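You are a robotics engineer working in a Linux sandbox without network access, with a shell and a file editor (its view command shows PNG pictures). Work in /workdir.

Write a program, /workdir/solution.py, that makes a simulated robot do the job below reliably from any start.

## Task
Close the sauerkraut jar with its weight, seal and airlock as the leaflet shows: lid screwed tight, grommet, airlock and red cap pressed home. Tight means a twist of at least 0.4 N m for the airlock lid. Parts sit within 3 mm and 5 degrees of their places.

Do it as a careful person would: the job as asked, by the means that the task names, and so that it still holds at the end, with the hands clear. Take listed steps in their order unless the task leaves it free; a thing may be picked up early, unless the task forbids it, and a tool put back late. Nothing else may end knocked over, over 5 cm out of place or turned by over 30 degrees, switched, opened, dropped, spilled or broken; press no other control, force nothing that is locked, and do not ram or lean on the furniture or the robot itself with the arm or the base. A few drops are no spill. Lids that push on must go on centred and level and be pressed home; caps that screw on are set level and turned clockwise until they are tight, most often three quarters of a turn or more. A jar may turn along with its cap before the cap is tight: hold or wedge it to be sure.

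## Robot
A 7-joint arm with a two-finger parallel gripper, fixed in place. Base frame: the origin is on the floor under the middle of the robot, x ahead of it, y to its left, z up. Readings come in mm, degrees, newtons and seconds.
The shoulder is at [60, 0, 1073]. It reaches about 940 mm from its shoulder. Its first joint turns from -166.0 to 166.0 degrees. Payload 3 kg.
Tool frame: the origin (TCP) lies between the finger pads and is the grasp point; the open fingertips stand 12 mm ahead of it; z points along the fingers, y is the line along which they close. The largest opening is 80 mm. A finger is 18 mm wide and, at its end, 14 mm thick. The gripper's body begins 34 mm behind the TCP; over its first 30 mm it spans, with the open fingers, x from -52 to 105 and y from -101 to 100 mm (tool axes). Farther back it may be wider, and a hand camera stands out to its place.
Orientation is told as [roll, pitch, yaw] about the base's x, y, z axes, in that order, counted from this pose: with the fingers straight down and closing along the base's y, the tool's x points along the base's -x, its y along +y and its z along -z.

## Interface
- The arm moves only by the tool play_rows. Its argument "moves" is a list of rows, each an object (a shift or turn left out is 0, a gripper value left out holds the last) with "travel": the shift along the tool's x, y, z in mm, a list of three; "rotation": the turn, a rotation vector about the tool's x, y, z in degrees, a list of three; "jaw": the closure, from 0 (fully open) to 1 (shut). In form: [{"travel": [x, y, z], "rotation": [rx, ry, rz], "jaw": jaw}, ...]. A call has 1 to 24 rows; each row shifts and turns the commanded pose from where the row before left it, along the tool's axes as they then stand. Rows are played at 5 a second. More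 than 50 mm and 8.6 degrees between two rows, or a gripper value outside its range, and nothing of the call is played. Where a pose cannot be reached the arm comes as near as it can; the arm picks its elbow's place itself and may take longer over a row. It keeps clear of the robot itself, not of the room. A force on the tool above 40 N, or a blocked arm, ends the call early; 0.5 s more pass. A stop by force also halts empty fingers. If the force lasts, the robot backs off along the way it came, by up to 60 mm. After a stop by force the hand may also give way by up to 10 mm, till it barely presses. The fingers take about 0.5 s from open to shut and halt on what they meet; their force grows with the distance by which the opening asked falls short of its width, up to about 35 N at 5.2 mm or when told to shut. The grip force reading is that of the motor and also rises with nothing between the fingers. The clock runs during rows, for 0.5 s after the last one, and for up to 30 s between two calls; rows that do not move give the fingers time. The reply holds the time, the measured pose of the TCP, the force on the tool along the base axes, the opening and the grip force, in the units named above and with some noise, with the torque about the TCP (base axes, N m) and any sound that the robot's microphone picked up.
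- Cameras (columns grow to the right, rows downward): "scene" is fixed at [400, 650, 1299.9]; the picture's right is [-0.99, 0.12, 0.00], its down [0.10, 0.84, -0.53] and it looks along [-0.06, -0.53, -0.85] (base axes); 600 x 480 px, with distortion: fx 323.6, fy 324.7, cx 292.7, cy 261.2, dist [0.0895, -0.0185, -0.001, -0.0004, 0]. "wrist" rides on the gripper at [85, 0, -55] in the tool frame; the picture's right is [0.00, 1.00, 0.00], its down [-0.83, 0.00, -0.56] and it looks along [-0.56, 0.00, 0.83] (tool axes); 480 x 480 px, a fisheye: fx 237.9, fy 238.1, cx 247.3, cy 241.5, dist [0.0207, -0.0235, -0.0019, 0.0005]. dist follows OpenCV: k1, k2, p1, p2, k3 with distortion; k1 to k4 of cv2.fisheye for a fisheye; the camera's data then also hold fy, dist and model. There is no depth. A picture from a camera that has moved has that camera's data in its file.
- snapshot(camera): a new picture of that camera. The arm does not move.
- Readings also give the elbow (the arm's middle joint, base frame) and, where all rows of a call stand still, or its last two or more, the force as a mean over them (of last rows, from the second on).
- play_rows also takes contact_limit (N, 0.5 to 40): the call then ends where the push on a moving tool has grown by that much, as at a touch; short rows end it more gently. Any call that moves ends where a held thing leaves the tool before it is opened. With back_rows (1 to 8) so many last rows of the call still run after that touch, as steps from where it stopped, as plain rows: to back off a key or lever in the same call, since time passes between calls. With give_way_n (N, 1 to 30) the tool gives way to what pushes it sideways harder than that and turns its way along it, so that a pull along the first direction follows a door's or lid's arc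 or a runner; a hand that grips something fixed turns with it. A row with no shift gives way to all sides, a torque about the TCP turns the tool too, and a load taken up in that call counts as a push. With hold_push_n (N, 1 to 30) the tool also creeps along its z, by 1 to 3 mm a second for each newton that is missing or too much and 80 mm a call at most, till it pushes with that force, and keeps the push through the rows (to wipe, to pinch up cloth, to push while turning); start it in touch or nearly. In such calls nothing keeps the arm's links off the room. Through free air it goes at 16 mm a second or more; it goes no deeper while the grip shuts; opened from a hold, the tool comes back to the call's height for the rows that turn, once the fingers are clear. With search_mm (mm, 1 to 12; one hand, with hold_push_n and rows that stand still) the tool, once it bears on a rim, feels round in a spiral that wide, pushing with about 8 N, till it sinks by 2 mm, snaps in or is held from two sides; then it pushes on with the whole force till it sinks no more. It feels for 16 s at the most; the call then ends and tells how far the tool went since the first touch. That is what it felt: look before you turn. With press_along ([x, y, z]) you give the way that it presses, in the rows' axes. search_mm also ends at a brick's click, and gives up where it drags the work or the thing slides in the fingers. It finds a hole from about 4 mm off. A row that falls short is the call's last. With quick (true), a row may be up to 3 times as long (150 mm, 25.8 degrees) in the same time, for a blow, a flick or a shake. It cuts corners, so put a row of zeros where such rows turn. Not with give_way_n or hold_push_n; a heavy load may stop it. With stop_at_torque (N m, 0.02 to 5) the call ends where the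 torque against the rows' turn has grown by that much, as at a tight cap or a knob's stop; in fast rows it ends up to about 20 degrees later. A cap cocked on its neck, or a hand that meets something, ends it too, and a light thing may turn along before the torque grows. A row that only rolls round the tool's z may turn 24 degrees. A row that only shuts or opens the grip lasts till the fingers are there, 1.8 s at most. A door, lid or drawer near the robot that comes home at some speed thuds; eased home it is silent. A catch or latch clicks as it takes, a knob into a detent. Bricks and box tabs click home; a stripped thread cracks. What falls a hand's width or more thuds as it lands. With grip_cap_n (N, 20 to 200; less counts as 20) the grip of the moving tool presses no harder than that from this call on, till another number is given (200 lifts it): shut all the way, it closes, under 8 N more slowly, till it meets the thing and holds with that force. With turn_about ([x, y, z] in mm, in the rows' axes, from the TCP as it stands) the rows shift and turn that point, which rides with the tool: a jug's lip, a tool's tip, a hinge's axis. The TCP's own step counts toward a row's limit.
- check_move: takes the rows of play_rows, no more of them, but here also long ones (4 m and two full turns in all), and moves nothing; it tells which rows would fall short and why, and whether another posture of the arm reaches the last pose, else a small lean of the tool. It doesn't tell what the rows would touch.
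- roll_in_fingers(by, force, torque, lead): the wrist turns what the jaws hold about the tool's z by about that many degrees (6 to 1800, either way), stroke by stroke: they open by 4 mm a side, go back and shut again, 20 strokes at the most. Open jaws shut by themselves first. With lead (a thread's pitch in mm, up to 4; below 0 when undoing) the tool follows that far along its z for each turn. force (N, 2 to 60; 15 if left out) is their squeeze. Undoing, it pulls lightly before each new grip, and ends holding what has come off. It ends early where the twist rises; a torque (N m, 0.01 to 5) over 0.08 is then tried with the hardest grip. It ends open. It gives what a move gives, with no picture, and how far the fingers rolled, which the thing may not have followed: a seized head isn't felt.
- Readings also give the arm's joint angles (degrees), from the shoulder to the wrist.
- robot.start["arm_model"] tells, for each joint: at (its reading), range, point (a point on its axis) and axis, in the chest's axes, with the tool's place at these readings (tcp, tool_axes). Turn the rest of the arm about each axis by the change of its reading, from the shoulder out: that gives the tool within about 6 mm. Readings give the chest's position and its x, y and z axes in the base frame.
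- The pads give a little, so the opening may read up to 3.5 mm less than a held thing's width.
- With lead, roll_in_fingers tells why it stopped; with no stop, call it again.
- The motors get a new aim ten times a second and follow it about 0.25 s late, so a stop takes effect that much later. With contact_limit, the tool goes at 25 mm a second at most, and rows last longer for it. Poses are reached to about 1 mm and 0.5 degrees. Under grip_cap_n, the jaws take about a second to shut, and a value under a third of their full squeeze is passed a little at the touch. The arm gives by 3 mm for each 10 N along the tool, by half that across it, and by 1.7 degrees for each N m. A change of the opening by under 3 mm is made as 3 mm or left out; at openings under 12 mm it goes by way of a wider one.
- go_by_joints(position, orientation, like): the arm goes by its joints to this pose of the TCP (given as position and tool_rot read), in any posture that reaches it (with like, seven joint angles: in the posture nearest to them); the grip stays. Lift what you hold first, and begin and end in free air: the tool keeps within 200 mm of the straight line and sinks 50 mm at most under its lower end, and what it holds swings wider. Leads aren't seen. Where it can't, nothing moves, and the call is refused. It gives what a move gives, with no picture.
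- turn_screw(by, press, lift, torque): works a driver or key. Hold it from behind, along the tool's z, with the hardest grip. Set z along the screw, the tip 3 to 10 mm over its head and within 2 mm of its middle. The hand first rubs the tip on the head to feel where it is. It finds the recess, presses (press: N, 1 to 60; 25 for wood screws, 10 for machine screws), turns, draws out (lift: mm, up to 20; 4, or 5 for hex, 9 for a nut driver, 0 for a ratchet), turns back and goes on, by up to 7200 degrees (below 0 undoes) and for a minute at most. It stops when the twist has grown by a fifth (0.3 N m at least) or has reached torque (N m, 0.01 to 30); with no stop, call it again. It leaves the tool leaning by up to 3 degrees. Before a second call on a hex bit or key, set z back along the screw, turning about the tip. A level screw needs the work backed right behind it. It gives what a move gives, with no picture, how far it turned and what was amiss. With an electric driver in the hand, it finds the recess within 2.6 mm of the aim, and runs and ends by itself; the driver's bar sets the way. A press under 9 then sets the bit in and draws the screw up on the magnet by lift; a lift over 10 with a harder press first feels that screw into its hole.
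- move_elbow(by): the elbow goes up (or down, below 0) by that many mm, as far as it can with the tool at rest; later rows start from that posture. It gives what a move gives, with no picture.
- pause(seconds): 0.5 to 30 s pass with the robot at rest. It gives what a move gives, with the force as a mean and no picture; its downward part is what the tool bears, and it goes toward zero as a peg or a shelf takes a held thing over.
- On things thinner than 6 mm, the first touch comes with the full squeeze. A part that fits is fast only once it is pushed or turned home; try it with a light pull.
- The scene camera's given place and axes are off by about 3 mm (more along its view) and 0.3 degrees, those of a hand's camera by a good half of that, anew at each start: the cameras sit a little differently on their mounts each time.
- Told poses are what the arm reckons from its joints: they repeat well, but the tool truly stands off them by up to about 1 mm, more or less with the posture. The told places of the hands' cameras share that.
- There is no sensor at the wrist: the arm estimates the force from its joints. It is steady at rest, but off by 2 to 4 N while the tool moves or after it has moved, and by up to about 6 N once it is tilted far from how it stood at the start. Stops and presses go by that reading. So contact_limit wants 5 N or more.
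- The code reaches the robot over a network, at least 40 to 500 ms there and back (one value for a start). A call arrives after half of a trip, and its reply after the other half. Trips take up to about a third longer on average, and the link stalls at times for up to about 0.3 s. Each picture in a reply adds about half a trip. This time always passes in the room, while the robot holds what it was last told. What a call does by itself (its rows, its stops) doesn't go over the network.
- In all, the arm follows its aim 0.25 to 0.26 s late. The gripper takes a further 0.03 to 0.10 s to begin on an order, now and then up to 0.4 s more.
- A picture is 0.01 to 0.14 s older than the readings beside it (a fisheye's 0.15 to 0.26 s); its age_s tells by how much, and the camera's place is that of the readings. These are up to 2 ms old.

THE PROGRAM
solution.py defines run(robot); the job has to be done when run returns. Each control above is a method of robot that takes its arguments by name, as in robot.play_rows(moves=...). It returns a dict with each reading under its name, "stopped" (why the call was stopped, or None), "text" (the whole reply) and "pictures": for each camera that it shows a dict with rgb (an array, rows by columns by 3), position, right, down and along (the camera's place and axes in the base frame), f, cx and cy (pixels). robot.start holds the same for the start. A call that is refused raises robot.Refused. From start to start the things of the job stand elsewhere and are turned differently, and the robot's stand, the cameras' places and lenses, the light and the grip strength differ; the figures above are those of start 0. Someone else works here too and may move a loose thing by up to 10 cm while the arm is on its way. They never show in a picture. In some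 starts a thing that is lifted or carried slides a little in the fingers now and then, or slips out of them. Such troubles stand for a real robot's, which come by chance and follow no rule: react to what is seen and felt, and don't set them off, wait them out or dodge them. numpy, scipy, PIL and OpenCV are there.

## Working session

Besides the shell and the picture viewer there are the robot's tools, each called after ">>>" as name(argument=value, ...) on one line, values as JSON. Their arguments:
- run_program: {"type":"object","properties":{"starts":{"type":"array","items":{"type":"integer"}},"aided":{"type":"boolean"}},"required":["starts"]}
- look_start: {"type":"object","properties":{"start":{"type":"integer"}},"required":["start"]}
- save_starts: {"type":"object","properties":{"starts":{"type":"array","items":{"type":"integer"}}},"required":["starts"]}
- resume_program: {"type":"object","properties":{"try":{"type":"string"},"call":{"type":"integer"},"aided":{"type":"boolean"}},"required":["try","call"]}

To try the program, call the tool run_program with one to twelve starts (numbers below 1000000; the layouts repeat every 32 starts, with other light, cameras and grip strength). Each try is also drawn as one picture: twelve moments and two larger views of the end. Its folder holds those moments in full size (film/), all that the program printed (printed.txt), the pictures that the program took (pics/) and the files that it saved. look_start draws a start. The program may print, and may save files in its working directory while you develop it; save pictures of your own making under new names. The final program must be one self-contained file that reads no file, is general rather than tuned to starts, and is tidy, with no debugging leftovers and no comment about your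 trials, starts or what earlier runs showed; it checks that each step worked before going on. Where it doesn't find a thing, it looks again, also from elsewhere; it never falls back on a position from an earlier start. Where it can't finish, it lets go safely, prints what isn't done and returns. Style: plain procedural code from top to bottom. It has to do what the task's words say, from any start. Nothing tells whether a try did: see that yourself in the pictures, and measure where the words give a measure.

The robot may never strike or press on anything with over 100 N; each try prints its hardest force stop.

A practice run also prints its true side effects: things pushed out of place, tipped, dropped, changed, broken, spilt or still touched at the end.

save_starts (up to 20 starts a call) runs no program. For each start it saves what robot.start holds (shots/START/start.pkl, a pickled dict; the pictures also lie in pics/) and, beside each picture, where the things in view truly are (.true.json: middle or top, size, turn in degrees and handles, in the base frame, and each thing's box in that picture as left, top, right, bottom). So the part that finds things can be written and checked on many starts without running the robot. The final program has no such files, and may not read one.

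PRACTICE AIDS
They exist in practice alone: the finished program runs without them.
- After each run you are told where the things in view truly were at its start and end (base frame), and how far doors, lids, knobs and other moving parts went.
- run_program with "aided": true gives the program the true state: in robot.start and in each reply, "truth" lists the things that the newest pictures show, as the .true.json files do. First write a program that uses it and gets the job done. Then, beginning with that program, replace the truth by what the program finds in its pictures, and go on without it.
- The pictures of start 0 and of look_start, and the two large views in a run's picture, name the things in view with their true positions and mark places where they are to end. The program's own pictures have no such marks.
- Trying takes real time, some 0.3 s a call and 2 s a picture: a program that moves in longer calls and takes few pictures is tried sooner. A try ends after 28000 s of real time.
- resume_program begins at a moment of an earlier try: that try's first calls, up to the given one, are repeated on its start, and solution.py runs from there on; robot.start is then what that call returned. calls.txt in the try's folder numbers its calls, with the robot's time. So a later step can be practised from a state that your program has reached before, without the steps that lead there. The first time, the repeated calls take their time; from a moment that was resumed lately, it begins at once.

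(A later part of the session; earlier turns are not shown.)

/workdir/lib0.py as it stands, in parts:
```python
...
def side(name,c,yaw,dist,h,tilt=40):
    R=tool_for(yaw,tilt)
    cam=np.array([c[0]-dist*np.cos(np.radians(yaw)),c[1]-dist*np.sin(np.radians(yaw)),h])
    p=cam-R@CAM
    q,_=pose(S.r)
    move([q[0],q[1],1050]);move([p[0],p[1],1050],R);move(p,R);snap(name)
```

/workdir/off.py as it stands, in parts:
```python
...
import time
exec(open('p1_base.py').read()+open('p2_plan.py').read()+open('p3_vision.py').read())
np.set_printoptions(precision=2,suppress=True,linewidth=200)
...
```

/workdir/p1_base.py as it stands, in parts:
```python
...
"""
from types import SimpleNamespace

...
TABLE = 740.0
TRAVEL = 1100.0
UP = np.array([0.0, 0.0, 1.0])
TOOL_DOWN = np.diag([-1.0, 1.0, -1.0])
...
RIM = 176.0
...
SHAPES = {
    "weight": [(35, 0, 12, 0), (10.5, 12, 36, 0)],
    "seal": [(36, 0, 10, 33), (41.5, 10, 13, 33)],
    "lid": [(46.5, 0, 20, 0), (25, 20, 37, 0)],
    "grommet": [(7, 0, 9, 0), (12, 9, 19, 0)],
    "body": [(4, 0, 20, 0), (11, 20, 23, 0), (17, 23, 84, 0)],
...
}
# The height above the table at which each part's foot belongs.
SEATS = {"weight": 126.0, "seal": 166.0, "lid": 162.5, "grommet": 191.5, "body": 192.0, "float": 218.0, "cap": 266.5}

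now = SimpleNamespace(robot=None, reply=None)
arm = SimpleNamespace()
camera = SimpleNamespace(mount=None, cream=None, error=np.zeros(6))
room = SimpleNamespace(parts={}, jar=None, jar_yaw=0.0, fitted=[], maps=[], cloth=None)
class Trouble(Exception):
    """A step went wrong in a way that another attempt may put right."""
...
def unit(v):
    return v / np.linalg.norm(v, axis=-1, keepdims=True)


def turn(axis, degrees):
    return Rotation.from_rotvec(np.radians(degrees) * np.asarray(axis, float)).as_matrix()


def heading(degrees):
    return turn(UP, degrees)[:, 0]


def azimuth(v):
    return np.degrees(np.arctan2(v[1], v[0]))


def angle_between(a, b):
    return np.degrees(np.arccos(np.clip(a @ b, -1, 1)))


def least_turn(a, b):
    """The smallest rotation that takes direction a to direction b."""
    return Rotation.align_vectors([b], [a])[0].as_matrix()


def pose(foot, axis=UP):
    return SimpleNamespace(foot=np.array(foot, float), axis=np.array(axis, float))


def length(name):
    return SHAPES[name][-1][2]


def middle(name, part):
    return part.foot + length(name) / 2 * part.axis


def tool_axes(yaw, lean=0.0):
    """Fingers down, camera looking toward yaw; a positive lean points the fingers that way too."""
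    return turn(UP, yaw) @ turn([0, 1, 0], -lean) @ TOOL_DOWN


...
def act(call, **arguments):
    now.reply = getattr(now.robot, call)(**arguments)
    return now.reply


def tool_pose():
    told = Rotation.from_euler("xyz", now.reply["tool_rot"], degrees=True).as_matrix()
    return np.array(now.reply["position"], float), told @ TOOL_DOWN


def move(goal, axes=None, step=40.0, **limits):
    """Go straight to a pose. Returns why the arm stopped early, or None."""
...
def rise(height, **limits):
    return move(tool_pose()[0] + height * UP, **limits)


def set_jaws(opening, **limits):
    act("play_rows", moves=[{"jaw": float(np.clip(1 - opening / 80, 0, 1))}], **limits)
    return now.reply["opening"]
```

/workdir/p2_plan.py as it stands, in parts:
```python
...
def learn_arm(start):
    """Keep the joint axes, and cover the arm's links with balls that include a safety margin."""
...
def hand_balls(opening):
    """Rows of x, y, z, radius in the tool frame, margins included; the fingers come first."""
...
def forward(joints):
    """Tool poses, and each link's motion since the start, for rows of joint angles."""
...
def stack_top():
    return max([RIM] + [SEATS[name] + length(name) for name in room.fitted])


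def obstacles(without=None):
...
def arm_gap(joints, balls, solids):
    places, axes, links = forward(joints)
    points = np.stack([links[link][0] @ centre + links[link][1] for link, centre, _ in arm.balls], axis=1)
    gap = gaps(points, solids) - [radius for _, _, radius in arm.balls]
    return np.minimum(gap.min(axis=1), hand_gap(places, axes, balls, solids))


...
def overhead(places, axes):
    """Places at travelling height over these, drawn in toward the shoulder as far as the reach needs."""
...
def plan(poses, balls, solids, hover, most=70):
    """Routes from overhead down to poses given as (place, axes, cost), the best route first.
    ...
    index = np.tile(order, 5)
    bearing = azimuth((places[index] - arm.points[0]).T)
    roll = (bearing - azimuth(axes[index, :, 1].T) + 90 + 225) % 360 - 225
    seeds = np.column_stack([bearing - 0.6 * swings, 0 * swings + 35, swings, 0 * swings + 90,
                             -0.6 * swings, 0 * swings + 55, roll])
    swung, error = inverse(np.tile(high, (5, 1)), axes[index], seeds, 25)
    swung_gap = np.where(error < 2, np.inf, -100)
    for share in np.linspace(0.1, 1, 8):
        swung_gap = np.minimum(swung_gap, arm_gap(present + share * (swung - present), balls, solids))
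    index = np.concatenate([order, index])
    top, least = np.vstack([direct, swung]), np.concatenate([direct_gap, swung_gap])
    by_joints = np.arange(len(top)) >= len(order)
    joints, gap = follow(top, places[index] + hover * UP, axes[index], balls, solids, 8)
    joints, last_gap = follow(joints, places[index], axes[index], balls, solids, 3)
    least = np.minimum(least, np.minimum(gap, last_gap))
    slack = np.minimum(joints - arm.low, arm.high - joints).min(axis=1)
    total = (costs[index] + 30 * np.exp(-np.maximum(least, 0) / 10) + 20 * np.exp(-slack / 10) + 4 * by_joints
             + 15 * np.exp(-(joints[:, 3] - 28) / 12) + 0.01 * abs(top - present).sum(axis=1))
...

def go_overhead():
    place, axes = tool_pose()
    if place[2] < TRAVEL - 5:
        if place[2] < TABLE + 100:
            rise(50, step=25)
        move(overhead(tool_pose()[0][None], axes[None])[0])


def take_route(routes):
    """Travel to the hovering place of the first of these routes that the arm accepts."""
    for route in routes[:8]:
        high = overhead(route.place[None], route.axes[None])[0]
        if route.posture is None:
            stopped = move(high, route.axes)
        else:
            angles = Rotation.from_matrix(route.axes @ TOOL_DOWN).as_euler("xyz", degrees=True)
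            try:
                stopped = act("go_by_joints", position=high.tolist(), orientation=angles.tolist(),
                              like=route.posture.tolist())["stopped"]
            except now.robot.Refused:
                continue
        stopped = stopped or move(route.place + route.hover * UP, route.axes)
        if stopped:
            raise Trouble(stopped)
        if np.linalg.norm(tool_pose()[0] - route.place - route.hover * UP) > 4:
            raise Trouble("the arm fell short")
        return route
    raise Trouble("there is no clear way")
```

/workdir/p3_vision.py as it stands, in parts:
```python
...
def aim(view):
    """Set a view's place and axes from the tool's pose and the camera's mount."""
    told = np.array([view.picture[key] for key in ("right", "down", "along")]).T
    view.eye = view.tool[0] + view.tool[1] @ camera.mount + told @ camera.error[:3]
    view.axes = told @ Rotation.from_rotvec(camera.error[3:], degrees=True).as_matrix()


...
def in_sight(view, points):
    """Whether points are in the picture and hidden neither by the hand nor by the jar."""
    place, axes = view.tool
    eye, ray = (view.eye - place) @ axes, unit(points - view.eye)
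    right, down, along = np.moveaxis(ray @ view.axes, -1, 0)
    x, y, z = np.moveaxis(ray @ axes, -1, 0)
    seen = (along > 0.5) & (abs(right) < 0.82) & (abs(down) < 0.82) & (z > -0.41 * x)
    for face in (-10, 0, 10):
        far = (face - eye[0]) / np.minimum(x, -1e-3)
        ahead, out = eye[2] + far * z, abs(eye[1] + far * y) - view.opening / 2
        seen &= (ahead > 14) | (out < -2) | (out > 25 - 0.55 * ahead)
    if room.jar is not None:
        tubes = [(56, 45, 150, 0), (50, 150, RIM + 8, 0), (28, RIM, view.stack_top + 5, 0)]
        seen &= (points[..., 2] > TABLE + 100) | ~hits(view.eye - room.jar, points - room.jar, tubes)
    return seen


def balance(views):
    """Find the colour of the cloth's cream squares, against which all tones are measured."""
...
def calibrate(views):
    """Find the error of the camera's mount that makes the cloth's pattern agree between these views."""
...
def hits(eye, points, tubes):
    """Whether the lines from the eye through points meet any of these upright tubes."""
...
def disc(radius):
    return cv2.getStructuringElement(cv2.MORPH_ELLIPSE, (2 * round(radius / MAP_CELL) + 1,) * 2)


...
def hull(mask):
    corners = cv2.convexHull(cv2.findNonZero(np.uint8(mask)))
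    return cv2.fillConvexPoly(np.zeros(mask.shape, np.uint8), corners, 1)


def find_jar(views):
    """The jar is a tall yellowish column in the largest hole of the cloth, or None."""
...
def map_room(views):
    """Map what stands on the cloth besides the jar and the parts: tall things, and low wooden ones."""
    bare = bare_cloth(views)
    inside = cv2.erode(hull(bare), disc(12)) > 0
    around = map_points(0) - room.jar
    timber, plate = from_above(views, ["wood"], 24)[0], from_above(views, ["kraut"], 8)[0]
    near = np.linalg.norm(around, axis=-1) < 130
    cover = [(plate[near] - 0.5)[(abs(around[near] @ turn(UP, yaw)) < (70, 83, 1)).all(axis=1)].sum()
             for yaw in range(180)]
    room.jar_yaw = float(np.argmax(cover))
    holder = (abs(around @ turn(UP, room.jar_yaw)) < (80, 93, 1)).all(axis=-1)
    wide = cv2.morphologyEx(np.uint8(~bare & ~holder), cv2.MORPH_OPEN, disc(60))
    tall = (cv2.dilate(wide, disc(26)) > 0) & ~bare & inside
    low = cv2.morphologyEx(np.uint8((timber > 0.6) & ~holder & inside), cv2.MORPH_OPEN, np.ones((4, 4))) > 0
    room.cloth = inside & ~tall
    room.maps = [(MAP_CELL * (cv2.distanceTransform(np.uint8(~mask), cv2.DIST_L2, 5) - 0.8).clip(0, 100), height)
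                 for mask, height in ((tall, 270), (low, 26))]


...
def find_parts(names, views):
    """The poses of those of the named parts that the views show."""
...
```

View /workdir/tmp/a.png

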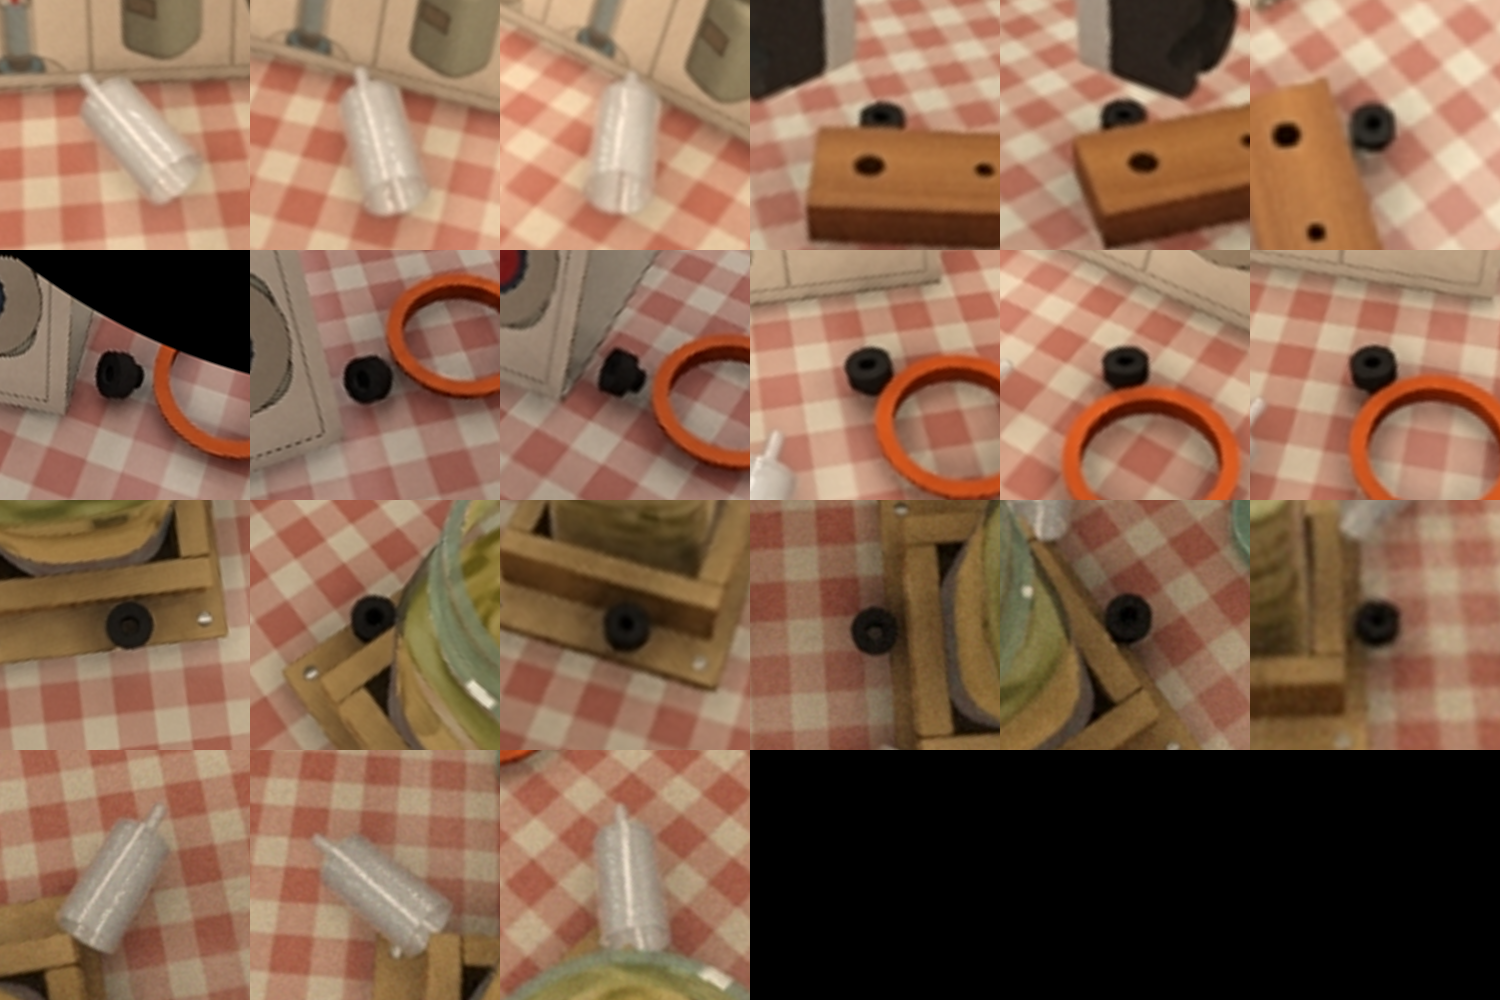

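```bash
cd /workdir && python - <<'E'
s=open('p3_vision.py').read()
s=s.replace("inside = cv2.erode(hull(bare), disc(12)) > 0","inside = cv2.erode(hull(bare), disc(40)) > 0")
s=s.replace('''    tall = (cv2.dilate(wide, disc(26)) > 0) & ~bare & inside
''','''    tall = cv2.morphologyEx(cv2.dilate(wide, disc(26)) * ~bare * inside, cv2.MORPH_OPEN, disc(12)) > 0
''')
s=s.replace("room.cloth = inside & ~tall","room.cloth = inside & ~tall")
s=s.replace('''        tubes = [(56, 45, 150, 0), (50, 150, RIM + 8, 0), (28, RIM, view.stack_top + 5, 0)]
        seen &= (points[..., 2] > TABLE + 100) | ~hits(view.eye - room.jar, points - room.jar, tubes)
    return seen
''','''        seen &= (points[..., 2] > TABLE + 100) | ~behind_jar(view.eye, points, view.stack_top)
    return seen


def behind_jar(eye, points, top):
    return hits(eye - room.jar, points - room.jar, [(54, 45, 150, 0), (48, 150, RIM + 8, 0), (26, RIM, top + 3, 0)])
''')
open('p3_vision.py','w').write(s)
s=open('p2_plan.py').read()
s=s.replace('''        swung_gap = np.minimum(swung_gap, arm_gap(present + share * (swung - present), balls, solids))
''','''        between = present + share * (swung - present)
        sagging = forward(between)[0][:, 2] < TRAVEL - 15
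        swung_gap = np.minimum(swung_gap, np.where(sagging, -100, arm_gap(between, balls, solids)))
''')
s=s.replace('''def go_overhead():
    place, axes = tool_pose()
    if place[2] < TRAVEL - 5:
        if place[2] < TABLE + 100:
            rise(50, step=25)
        move(overhead(tool_pose()[0][None], axes[None])[0])
''','''def travel(goal, axes=None, **options):
    """Move through what should be free air."""
    stopped = move(goal, axes, **options)
    if stopped or np.linalg.norm(tool_pose()[0] - goal) > 5:
        raise Trouble(stopped or "the arm fell short")


def go_overhead():
    place, axes = tool_pose()
    if place[2] < TABLE + 80:
        travel(place + 40 * UP, step=20)
    if place[2] < TRAVEL - 5:
        travel(overhead(tool_pose()[0][None], axes[None])[0])
''')
a=s.index('def take_route')
s=s[:a]+'''def take_route(routes):
    """Travel to the hovering place of the first of these routes that the arm accepts."""
    for route in routes[:8]:
        high = overhead(route.place[None], route.axes[None])[0]
        if route.posture is None:
            travel(high, route.axes)
        else:
            angles = Rotation.from_matrix(route.axes @ TOOL_DOWN).as_euler("xyz", degrees=True)
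            try:
                act("go_by_joints", position=high.tolist(), orientation=angles.tolist(), like=route.posture.tolist())
            except now.robot.Refused:
                continue
            if now.reply["stopped"]:
                raise Trouble(now.reply["stopped"])
        travel(route.place + route.hover * UP, route.axes)
        return route
    raise Trouble("there is no clear way")
'''
open('p2_plan.py','w').write(s)
s=open('p1_base.py').read()
s=s.replace("now = SimpleNamespace(robot=None, reply=None)","now = SimpleNamespace(robot=None, reply=None, held=None, sounds=[])")
s=s.replace('''    now.reply = getattr(now.robot, call)(**arguments)
''','''    now.reply = getattr(now.robot, call)(**arguments)
    now.sounds += [sound.strip() for sound in (now.reply.get("heard") or "").split(",") if sound]
''')
s=s.replace('''# The height above''','''# Where the fingertips go, measured from the part's foot, and the opening at which they hold it.
GRIPS = {"weight": (24, 21.5), "seal": (8.5, 7.5), "lid": (24, 49), "grommet": (11, 22.5),
         "body": (44, 33), "float": (41, 21), "cap": (1.5, 38.5)}
# The height above''')
open('p1_base.py','w').write(s)
E
cat > p4_steps.py <<'E'


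# ---------------------------------------------------------------- looking around

def look_from(bearing, distance, yaw, height=TRAVEL):
    shoulder = arm.points[0] * [1, 1, 0]
    travel(shoulder + distance * heading(bearing) + height * UP, tool_axes(bearing + yaw))
    return snapshot()


def survey():
    """Find the jar, calibrate the camera over it, and map the parts and all else on the table."""
    set_jaws(80)
    views = []
    for bearings, distance in (([-30, 10, 50, 90], 480), ([-60, -15, 30, 75, 110], 620)):
        if azimuth(tool_pose()[0]) > 30:
            bearings.reverse()
        views += [look_from(bearing, distance, 0, 1150) for bearing in bearings]
        balance(views)
        room.jar = find_jar(views)
        if room.jar is not None:
            break
    else:
        raise Trouble("the jar is nowhere to be seen")
    bearing = azimuth(room.jar - arm.points[0])
    travel(room.jar + (TRAVEL - TABLE) * UP, tool_axes(bearing))
    for reach in (25, 6):
        close = []
        for yaw in (-90, 0, 90, 180) if reach > 6 else (180, 90, 0, -90):
            travel(room.jar + (RIM + 60) * UP, tool_axes(bearing + yaw))
            close.append(snapshot())
        calibrate(close)
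        rim = fit("jar", pose(room.jar), close, (20, 20, 0.5, 0, 0, 0), reach)
        rim = fit("jar", rim, close, (5, 5, 0.5, 0, 0, 0), 4)
        room.jar = np.array([*rim.foot[:2], TABLE])
        if rim.score > 0.22:
            break
    else:
        raise Trouble("the jar's rim is not where it should be")
    go_overhead()
    views += close + [look_from(bearing + side, 700, 180 - side) for side in (-22, 0, 22)]
    for view in views:
        aim(view)
    map_room(views)
    room.parts = find_parts(list(SHAPES), views)


def look_at(spot, count, heights=(135, 200, 280)):
    """Take close pictures of a spot, each from another side."""
    views = []
    for _ in range(count):
        poses = []
        for height, lean, yaw in product(heights, (0, 15, -15, 30), range(0, 360, 30)):
            axes = tool_axes(yaw, lean)
            place = spot - height * axes[:, 2]
            eye = place + axes @ camera.mount
            if spot[2] < TABLE + 100 and behind_jar(eye, spot + 20 * unit(room.jar - spot), stack_top()):
                continue
            alike = sum(np.exp(-angle_between(unit(eye - spot), unit(view.eye - spot)) / 20) for view in views)
            poses.append((place, axes, height / 8 + abs(lean) / 4 + 50 * alike))
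        go_overhead()
        take_route(plan(poses, hand_balls(80), obstacles(), 5, most=30))
        views.append(snapshot())
    return views


def loose_parts():
    return [name for name in SHAPES if name not in room.fitted]


def locate(name):
    """Measure a part from close by; where it is not as expected, search the table for it."""
    bearing = azimuth(room.jar - arm.points[0])
    searches = [[(side, distance, yaw) for side in (-35, -12, 12, 35)]
                for distance, yaw in ((700, 150), (450, 0), (600, -80))]
    for search in searches:
        for _ in range(2):
            if name not in room.parts:
                break
            spot = middle(name, room.parts[name])
            views = look_at(spot, 2)
            found = find_parts(loose_parts(), views)
            room.parts.update({other: part for other, part in found.items() if part.score > 0.6})
            if name not in found or found[name].score < 0.45:
                del room.parts[name]
                break
            room.parts[name] = found[name]
            if np.linalg.norm(middle(name, found[name]) - spot) < 50:
                return found[name]
        go_overhead()
        views = [look_from(bearing + side, distance, yaw) for side, distance, yaw in search]
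        room.parts.update({other: part for other, part in find_parts(loose_parts(), views).items() if part.score > 0.35})
    raise Trouble(f"the {name} is nowhere to be seen")


def look_at_jar(count=2):
    """Pictures of the top of the jar from opposite sides."""
    go_overhead()
    set_jaws(80)
    bearing = azimuth(room.jar - arm.points[0])
    yaws = [bearing + yaw for yaw in ((-75, 105) if count == 2 else (-90, 0, 90, 180))]
    place = room.jar + (stack_top() + 55) * UP
    routes = plan([(place, tool_axes(yaw), 0) for yaw in (yaws[0], yaws[-1])], hand_balls(80), obstacles(), 1)
    if take_route(routes).choice:
        yaws.reverse()
    views = [snapshot()]
    for before, yaw in zip(yaws, yaws[1:]):
        travel(place, tool_axes((before + yaw) / 2))
        travel(place, tool_axes(yaw))
        views.append(snapshot())
    return views


# ---------------------------------------------------------------- picking up

def grips(name, part, opening):
    """Poses for taking a part, with costs. A lean is the angle between the fingers and the part's axis."""
    tilt = angle_between(part.axis, UP)
    frame = turn(UP, azimuth(part.axis)) @ turn([0, 1, 0], tilt)
    most = {"body": 90, "float": 60, "grommet": 40, "weight": 15}.get(name, 30)
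    poses = []
    for lean, yaw in product(np.arange(-90, 91, 7.5), range(0, 360, 15)):
        own = tool_axes(yaw, lean)
        axes = frame @ own
        slant, slope = angle_between(axes[:, 2], -UP), abs(axes[2, 1])
        if abs(lean) > most or slant > 50 or slope > 0.3:
            continue
        place = part.foot + (GRIPS[name][0] + abs(own[2]) @ [9, 0, 12]) * part.axis
        if name == "seal":
            place += 37 * axes[:, 1]
        place[2] = max(place[2], TABLE + 1.5 + abs(axes[2]) @ [9, opening / 2 + 14, 12])
        poses.append((place, axes, 0.5 * abs(lean) + 0.01 * slant ** 2 + 40 * slope))
    return poses


def in_room(held):
    place, axes = tool_pose()
    return pose(place + axes @ held.foot, axes @ held.axis)


def in_hand(part):
    place, axes = tool_pose()
    return pose((part.foot - place) @ axes, part.axis @ axes)


def holding(name):
    return now.held is not None and abs(now.reply["opening"] - GRIPS[name][1]) < 3


def pick(name):
    part = locate(name)
    go_overhead()
    for spare in (18, 8):
        opening = GRIPS[name][1] + spare
        routes = plan(grips(name, part, opening), hand_balls(opening), obstacles(name), 45)
        if routes:
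            break
    route = take_route(routes)
    set_jaws(opening)
    seen = fit(name, part, [snapshot()], (2, 2, 0.3, 0, 0, 3))
    shift = middle(name, seen) - middle(name, part)
    if seen.score < 0.4 or np.linalg.norm(shift) > 5:
        raise Trouble(f"the {name} has moved")
    if move(route.place + shift, route.axes, step=5, contact_limit=7):
        rise(45, step=10)
        raise Trouble(f"the fingers met something on their way to the {name}")
    set_jaws(0)
    now.held = in_hand(seen)
    if not holding(name):
        set_jaws(opening)
        raise Trouble(f"the fingers missed the {name}")
    if name != "seal":
        axis = unit(now.held.axis * [1, 0, 1])
        now.held = pose((middle(name, now.held) - length(name) / 2 * axis) * [1, 0, 1], axis)
    travel(tool_pose()[0] + 45 * UP, step=8)
    measure_held(name)


def measure_held(name):
    """See how the part sits in the fingers."""
    view = snapshot()
    if not holding(name):
        raise Trouble(f"the {name} slipped out of the fingers")
    slack = (3, 1, 3, 5, 5, 0) if name == "seal" else (1.5, 0, 2, 0, 3, 0)
    seen = fit(name, in_room(now.held), [view], slack, 6, tool_pose()[1])
    if seen.score > 0.4:
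        now.held = in_hand(seen)


# ---------------------------------------------------------------- putting on

def tool_for(height, axes):
    """The tool's pose, near these axes, that holds the part upright over the jar with its foot at this height."""
    axes = least_turn(axes @ now.held.axis, UP) @ axes
    return room.jar + height * UP - axes @ now.held.foot, axes


def bring(name, clear):
    """Carry the held part to over the jar, with its foot at a height where it is clear of everything."""
    go_overhead()
    upright = tool_for(0, tool_pose()[1])[1]
    end = SEATS[name] + {"weight": 42, "seal": 4, "float": 20}.get(name, 2)
    poses = [(*tool_for(end, turn(UP, yaw) @ upright), 0) for yaw in range(0, 360, 15)]
    take_route(plan(poses, hand_balls(now.reply["opening"]), obstacles(), clear + 20 - end))
    if name not in ("weight", "body"):
        measure_held(name)
    travel(*tool_for(clear, tool_pose()[1]), step=10)
    if not holding(name):
        raise Trouble(f"the {name} slipped out of the fingers")


def foot_height():
    return in_room(now.held).foot[2] - TABLE


def lower(height):
    """Lower the held part until it touches something or its foot is at this height."""
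    act("pause", seconds=0.5)
    move(*tool_for(height, tool_pose()[1]), step=2, contact_limit=6)
    return foot_height()


def press(free, most):
    """Push down in small steps until a snap has been followed by a firm push, or the push reaches the most."""
    now.sounds.clear()
    sunk = 0
    while sunk < 40:
        push = now.reply["ft_force"][2] - free
        if push > most or ("snap" in now.sounds[-1:] and push > 18):
            break
        step = 3 if push < 12 else 1.5
        if rise(-step):
            break
        sunk += step
    while now.reply["ft_force"][2] - free > 5 and sunk > 0:
        rise(3, step=1.5)
        sunk -= 3
    return "snap" in now.sounds[-1:]


def let_go(name, spare=14):
    set_jaws(GRIPS[name][1] + spare)
    room.parts[name], now.held = in_room(now.held), None
    travel(tool_pose()[0] + 40 * UP, step=10)


def put_weight():
    bring("weight", RIM + 6)
    if lower(SEATS["weight"] - 10) > SEATS["weight"] + 10:
        raise Trouble("the weight did not go into the jar")
    let_go("weight", 6)


def put_seal():
    bring("seal", RIM + 6)
    if lower(SEATS["seal"] - 4) > SEATS["seal"] + 5:
        raise Trouble("the seal did not go into the jar's mouth")
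    let_go("seal", 10)


def put_lid():
    bring("lid", RIM + 9)
    if lower(SEATS["lid"]) > RIM + 1:
        raise Trouble("the lid did not go over the jar's neck")
    let_go("lid")


def put_float():
    bring("float", SEATS["body"] + length("body") + 6)
    if lower(SEATS["body"] + length("body") + 1.5 - GRIPS["float"][0]) > SEATS["float"] + 30:
        raise Trouble("the float did not go into the airlock")
    let_go("float")


def put_push_fit(name, below):
    bring(name, SEATS[below] + length(below) + 6)
    free = now.reply["ft_force"][2]
    lower(SEATS[name] - 2)
    if not press(free, 33):
        raise Trouble(f"the {name} did not snap in")
    let_go(name)


def twist():
    return -now.reply["torque"][2]


def screw_lid():
    """Turn the lid clockwise, stroke by stroke, until it is tight."""
    lid = room.parts["lid"]
    axes = tool_axes(azimuth(room.jar - arm.points[0]) + 180)
    place = lid.foot + (GRIPS["lid"][0] + 12) * UP
    go_overhead()
    set_jaws(GRIPS["lid"][1] + 16)
    take_route(plan([(place, axes, 0)], hand_balls(65), obstacles("lid"), 30))
    for _ in range(7):
        move(place, axes, step=5, contact_limit=7)
        free = twist()
        set_jaws(0)
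        now.held = in_hand(lid)
        if not holding("lid"):
            raise Trouble("the fingers missed the lid")
        rows = int(min(now.reply["joints allow a turn about the tool's z of"][0] - 25, 240) // 10)
        act("play_rows", moves=[{"rotation": [0, 0, 10]}] * rows, hold_push_n=5, stop_at_torque=0.3)
        if now.reply["stopped"]:
            for _ in range(12):
                if abs(twist() - free) > 0.7:
                    break
                act("play_rows", moves=[{"rotation": [0, 0, 1.5]}])
        tight = abs(twist() - free) > 0.6
        lid = in_room(now.held)
        place = tool_pose()[0]
        set_jaws(GRIPS["lid"][1] + 16)
        room.parts["lid"], now.held = lid, None
        travel(place + 25 * UP, step=10)
        if tight:
            return
        back = now.reply["joints allow a turn about the tool's z of"][1] + 25
        act("play_rows", moves=[{"rotation": [0, 0, -20]}] * int(min(-back, 260) // 20))
        axes = tool_axes(azimuth(-tool_pose()[1][:, 0]))
    raise Trouble("the lid does not get tight")


def check(name):
    views = look_at_jar(4 if name == "weight" else 2)
    seen = fit(name, pose(room.jar + SEATS[name] * UP), views, (3, 3, 5, 3, 3, 0), 10)
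    if name == "weight":
        room.jar[:2] = fit("jar", pose(room.jar), views, (3, 3, 0.5, 0, 0, 0), 4).foot[:2]
    elif name in ("seal", "lid", "grommet"):
        room.jar[:2] = middle(name, seen)[:2]
    return seen


def run(robot):
    now.robot, now.reply = robot, robot.start
    learn_arm(robot.start)
    place, axes = tool_pose()
    camera.mount = (robot.start["pictures"]["wrist"]["position"] - place) @ axes
    survey()
    steps = {"weight": put_weight, "seal": put_seal, "lid": put_lid, "float": put_float,
             "grommet": lambda: put_push_fit("grommet", "lid"), "body": lambda: put_push_fit("body", "grommet"),
             "cap": lambda: put_push_fit("cap", "body")}
    for name in SHAPES:
        for _ in range(4):
            try:
                if not holding(name):
                    pick(name)
                steps[name]()
                if name == "lid":
                    screw_lid()
                del room.parts[name]
                room.fitted.append(name)
                check(name)
                break
            except (Trouble, robot.Refused) as trouble:
                print(f"{name}: {trouble}")
        else:
            print(f"Not done: {', '.join(loose_parts())}")
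            break
    go_overhead()
E
sed -i 's/^from types import SimpleNamespace/from itertools import product\nfrom types import SimpleNamespace/; /^from scipy.optimize/d' p1_base.py
cat > log.py <<'E'


# ======== development logging
import pickle,time,functools,sys
np.set_printoptions(precision=1,suppress=True,linewidth=220)
_T={};_n=[0];_calls=[0];_lines=[]
def L(*a):
    _lines.append(f"[{_calls[0]} {now.reply['clock']:.0f}s] "+' '.join(str(x) for x in a));open('log.txt','w').write('\n'.join(_lines)+'\n')
def print(*a):
    L('PRINT',*a);sys.stdout.write(' '.join(str(x) for x in a)[:110]+'\n')
def _tr(r):
    for t in r.get('truth',[]):_T[t['name'].split()[-1]]=t
def _err(n,part):
    if n not in _T:return ''
    t=_T[n];c=middle(n,part) if n!='jar' else part.foot+92*UP
    return f"err {c-t['centre']} tilt {angle_between(part.axis,UP):.1f}/{t['tilt']}"
_act=act
def act(call,**a):
    _calls[0]+=1
    try:r=_act(call,**a)
    except now.robot.Refused as e:L('REFUSED',call,str(e)[:200]);raise
    _tr(r)
    if r['stopped']:L('   STOP',call,r['position'],r['ft_force'],r['torque'],r['opening'],r['stopped'][:140])
    if r.get('heard'):L('   HEARD',r['heard'],r['position'],r['ft_force'])
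    if _verbose[0]:L('      .',r['position'],'F',r['ft_force'],'T',r['torque'],r['opening'],_T.get(_verbose[0],{}).get('centre'),_T.get(_verbose[0],{}).get('tilt'))
    return r
_verbose=[None]
class _R:
    def __init__(s,r):s.r=r
    def __getattr__(s,k):return getattr(s.r,k)
    def snapshot(s,camera):
        r=s.r.snapshot(camera=camera);_calls[0]+=1;_tr(r);_n[0]+=1
        r['reply']={k:v for k,v in now.reply.items() if k!='pictures'};r['T']=dict(_T);r['state']=_state()
        pickle.dump(r,open(f'v{_n[0]:03}.pkl','wb'));return r
def _state():
    return dict(camera=dict(vars(camera)),room={k:(v.copy() if hasattr(v,'copy') else v) for k,v in vars(room).items() if k not in('maps','cloth')},held=now.held)
def _wrap(name,after):
    f=globals()[name]
    def g(*a,**k):
        t=time.process_time();r=f(*a,**k);after(r,a,time.process_time()-t);return r
    globals()[name]=g
def _mark(name):
    f=globals()[name]
    def g(*a,**k):
        L('>>',name,*a);pickle.dump((_state(),room.maps,room.cloth,_T,vars(arm)),open(f's{_calls[0]:03}.pkl','wb'))
        if name in('press','screw_lid'):_verbose[0]=loose_parts()[0]
        try:return f(*a,**k)
        finally:_verbose[0]=None
    globals()[name]=g
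_depth=[0]
_fit=fit
def fit(name,guess,views,*a,**k):
    r=_fit(name,guess,views,*a,**k);who=sys._getframe(1).f_code.co_name
    if who!='identify':L('  fit',who,name,f'v{_n[0]} score {r.score:.2f} swell {r.swell:.2f} moved',r.foot-guess.foot,f'{angle_between(r.axis,guess.axis):.1f}deg',_err(name,r))
    return r
_wrap('find_parts',lambda r,a,t:L(f'  found v{_n[0]} {t:.1f}s',*[f"\n        {n} {p.score:.2f} {middle(n,p)} {_err(n,p)}" for n,p in r.items() if n==a[0][0] or len(a[1])>2]))
_wrap('plan',lambda r,a,t:L(f'  plan {t:.1f}s n={len(r)}',*([f'cost {r[0].cost:.0f} gap {r[0].gap:.0f} slant {angle_between(r[0].axes[:,2],-UP):.0f} joints {r[0].posture is not None}',r[0].joints.round()] if r else [])))
_wrap('calibrate',lambda r,a,t:L('  cal',np.round(camera.error*10),camera.mount))
_wrap('measure_held',lambda r,a,t:L('  held',now.held.foot,(now.held.axis*57.3),now.reply['opening']))
_wrap('lower',lambda r,a,t:L(f'  lowered to {r:.1f} (asked {a[0]})',_err(loose_parts()[0],in_room(now.held)),'off jar',in_room(now.held).foot[:2]-room.jar[:2]))
for _f in('pick','bring','press','screw_lid','check','let_go'):_mark(_f)
_run=run
def run(robot):
    _tr(robot.start);now.reply=robot.start;t=time.time()
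    try:_run(_R(robot))
    finally:
        L('END real',round(time.time()-t),'cpu',round(time.process_time()))
        for n,t in _T.items():L('   ',n,np.array(t['centre'])-[*_T.get('jar',t)['centre'][:2],0],t['tilt'])
E
cat > build.sh <<'E'
cd /workdir; cat p1_base.py p2_plan.py p3_vision.py p4_steps.py > final.py
if [ "$1" = final ]; then cp final.py solution.py; else cat final.py log.py $1 > solution.py; fi; python -c "import solution"
E
sh build.sh
```

```text
(no output)
```

>>> run_program(starts=[122,116], aided=true)

```text
start 122: the program ran to its end; ended at 510 s after 306 calls; force stops 0; side effects: none; picture: runs/019_start122/film.png
truly, at the start (base frame, mm): glass pickling weight middle [440.0, 160.0, 758.0], turned 167.0 degrees; jar seal middle [754.0, 223.0, 746.0], turned 80.0 degrees; airlock float middle [658.0, 210.0, 765.0], turned 80.0 degrees; airlock lid middle [549.0, -131.0, 758.0], turned 157.0 degrees; rubber grommet middle [731.0, -46.0, 749.0], turned -78.0 degrees; airlock body middle [704.0, -206.0, 757.0], turned 63.0 degrees; airlock cap middle [627.0, 373.0, 746.0], turned 11.0 degrees; sauerkraut jar middle [595.0, 50.0, 832.0], turned -90.0 degrees
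truly, at the end (base frame, mm): glass pickling weight middle [593.0, 49.0, 884.0], turned 161.0 degrees; airlock float middle [658.0, 210.0, 765.0], turned 80.0 degrees; airlock lid middle [595.0, 50.0, 921.0], turned -3.0 degrees; rubber grommet middle [732.0, -46.0, 749.0], turned -87.0 degrees; airlock body middle [704.0, -206.0, 757.0], turned 63.0 degrees; airlock cap middle [627.0, 373.0, 746.0], turned 11.0 degrees; sauerkraut jar middle [595.0, 50.0, 832.0], turned -95.0 degrees; drying block middle [795.0, -110.0, 752.0], turned -90.0 degrees; airlock leaflet middle [929.0, 204.0, 873.0], turned -89.0 degrees
lid: the lid has moved
grommet: the fingers missed the grommet
grommet: the fingers missed the grommet
grommet: the fingers missed the grommet
grommet: the fingers missed the grommet
Not done: grommet, body, float, cap

start 116: the program ran to its end; ended at 474 s after 287 calls; force stops 0; side effects: none; picture: runs/019_start116/film.png
truly, at the start (base frame, mm): glass pickling weight middle [588.0, 478.0, 758.0], turned -117.0 degrees; jar seal middle [649.0, 355.0, 746.0], turned 44.0 degrees; airlock float middle [492.0, 372.0, 765.0], turned 58.0 degrees; airlock lid middle [591.0, -43.0, 758.0], turned 130.0 degrees; rubber grommet middle [739.0, 77.0, 749.0], turned -50.0 degrees; airlock body middle [784.0, 243.0, 757.0], turned 41.0 degrees; airlock cap middle [804.0, 335.0, 746.0], turned 67.0 degrees; sauerkraut jar middle [595.0, 150.0, 832.0], turned -90.0 degrees
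truly, at the end (base frame, mm): glass pickling weight middle [596.0, 148.0, 884.0], turned -149.0 degrees; airlock float middle [492.0, 372.0, 765.0], turned 58.0 degrees; airlock lid middle [595.0, 150.0, 921.0], turned -45.0 degrees; rubber grommet middle [739.0, 76.0, 749.0], turned -60.0 degrees; airlock body middle [784.0, 243.0, 757.0], turned 41.0 degrees; airlock cap middle [804.0, 335.0, 746.0], turned 67.0 degrees; sauerkraut jar middle [595.0, 150.0, 832.0], turned -95.0 degrees; drying block middle [795.0, -10.0, 752.0], turned -90.0 degrees; airlock leaflet middle [961.0, 305.0, 873.0], turned -90.0 degrees
grommet: the fingers missed the grommet
grommet: the fingers missed the grommet
grommet: the fingers missed the grommet
grommet: the fingers missed the grommet
Not done: grommet, body, float, cap
```

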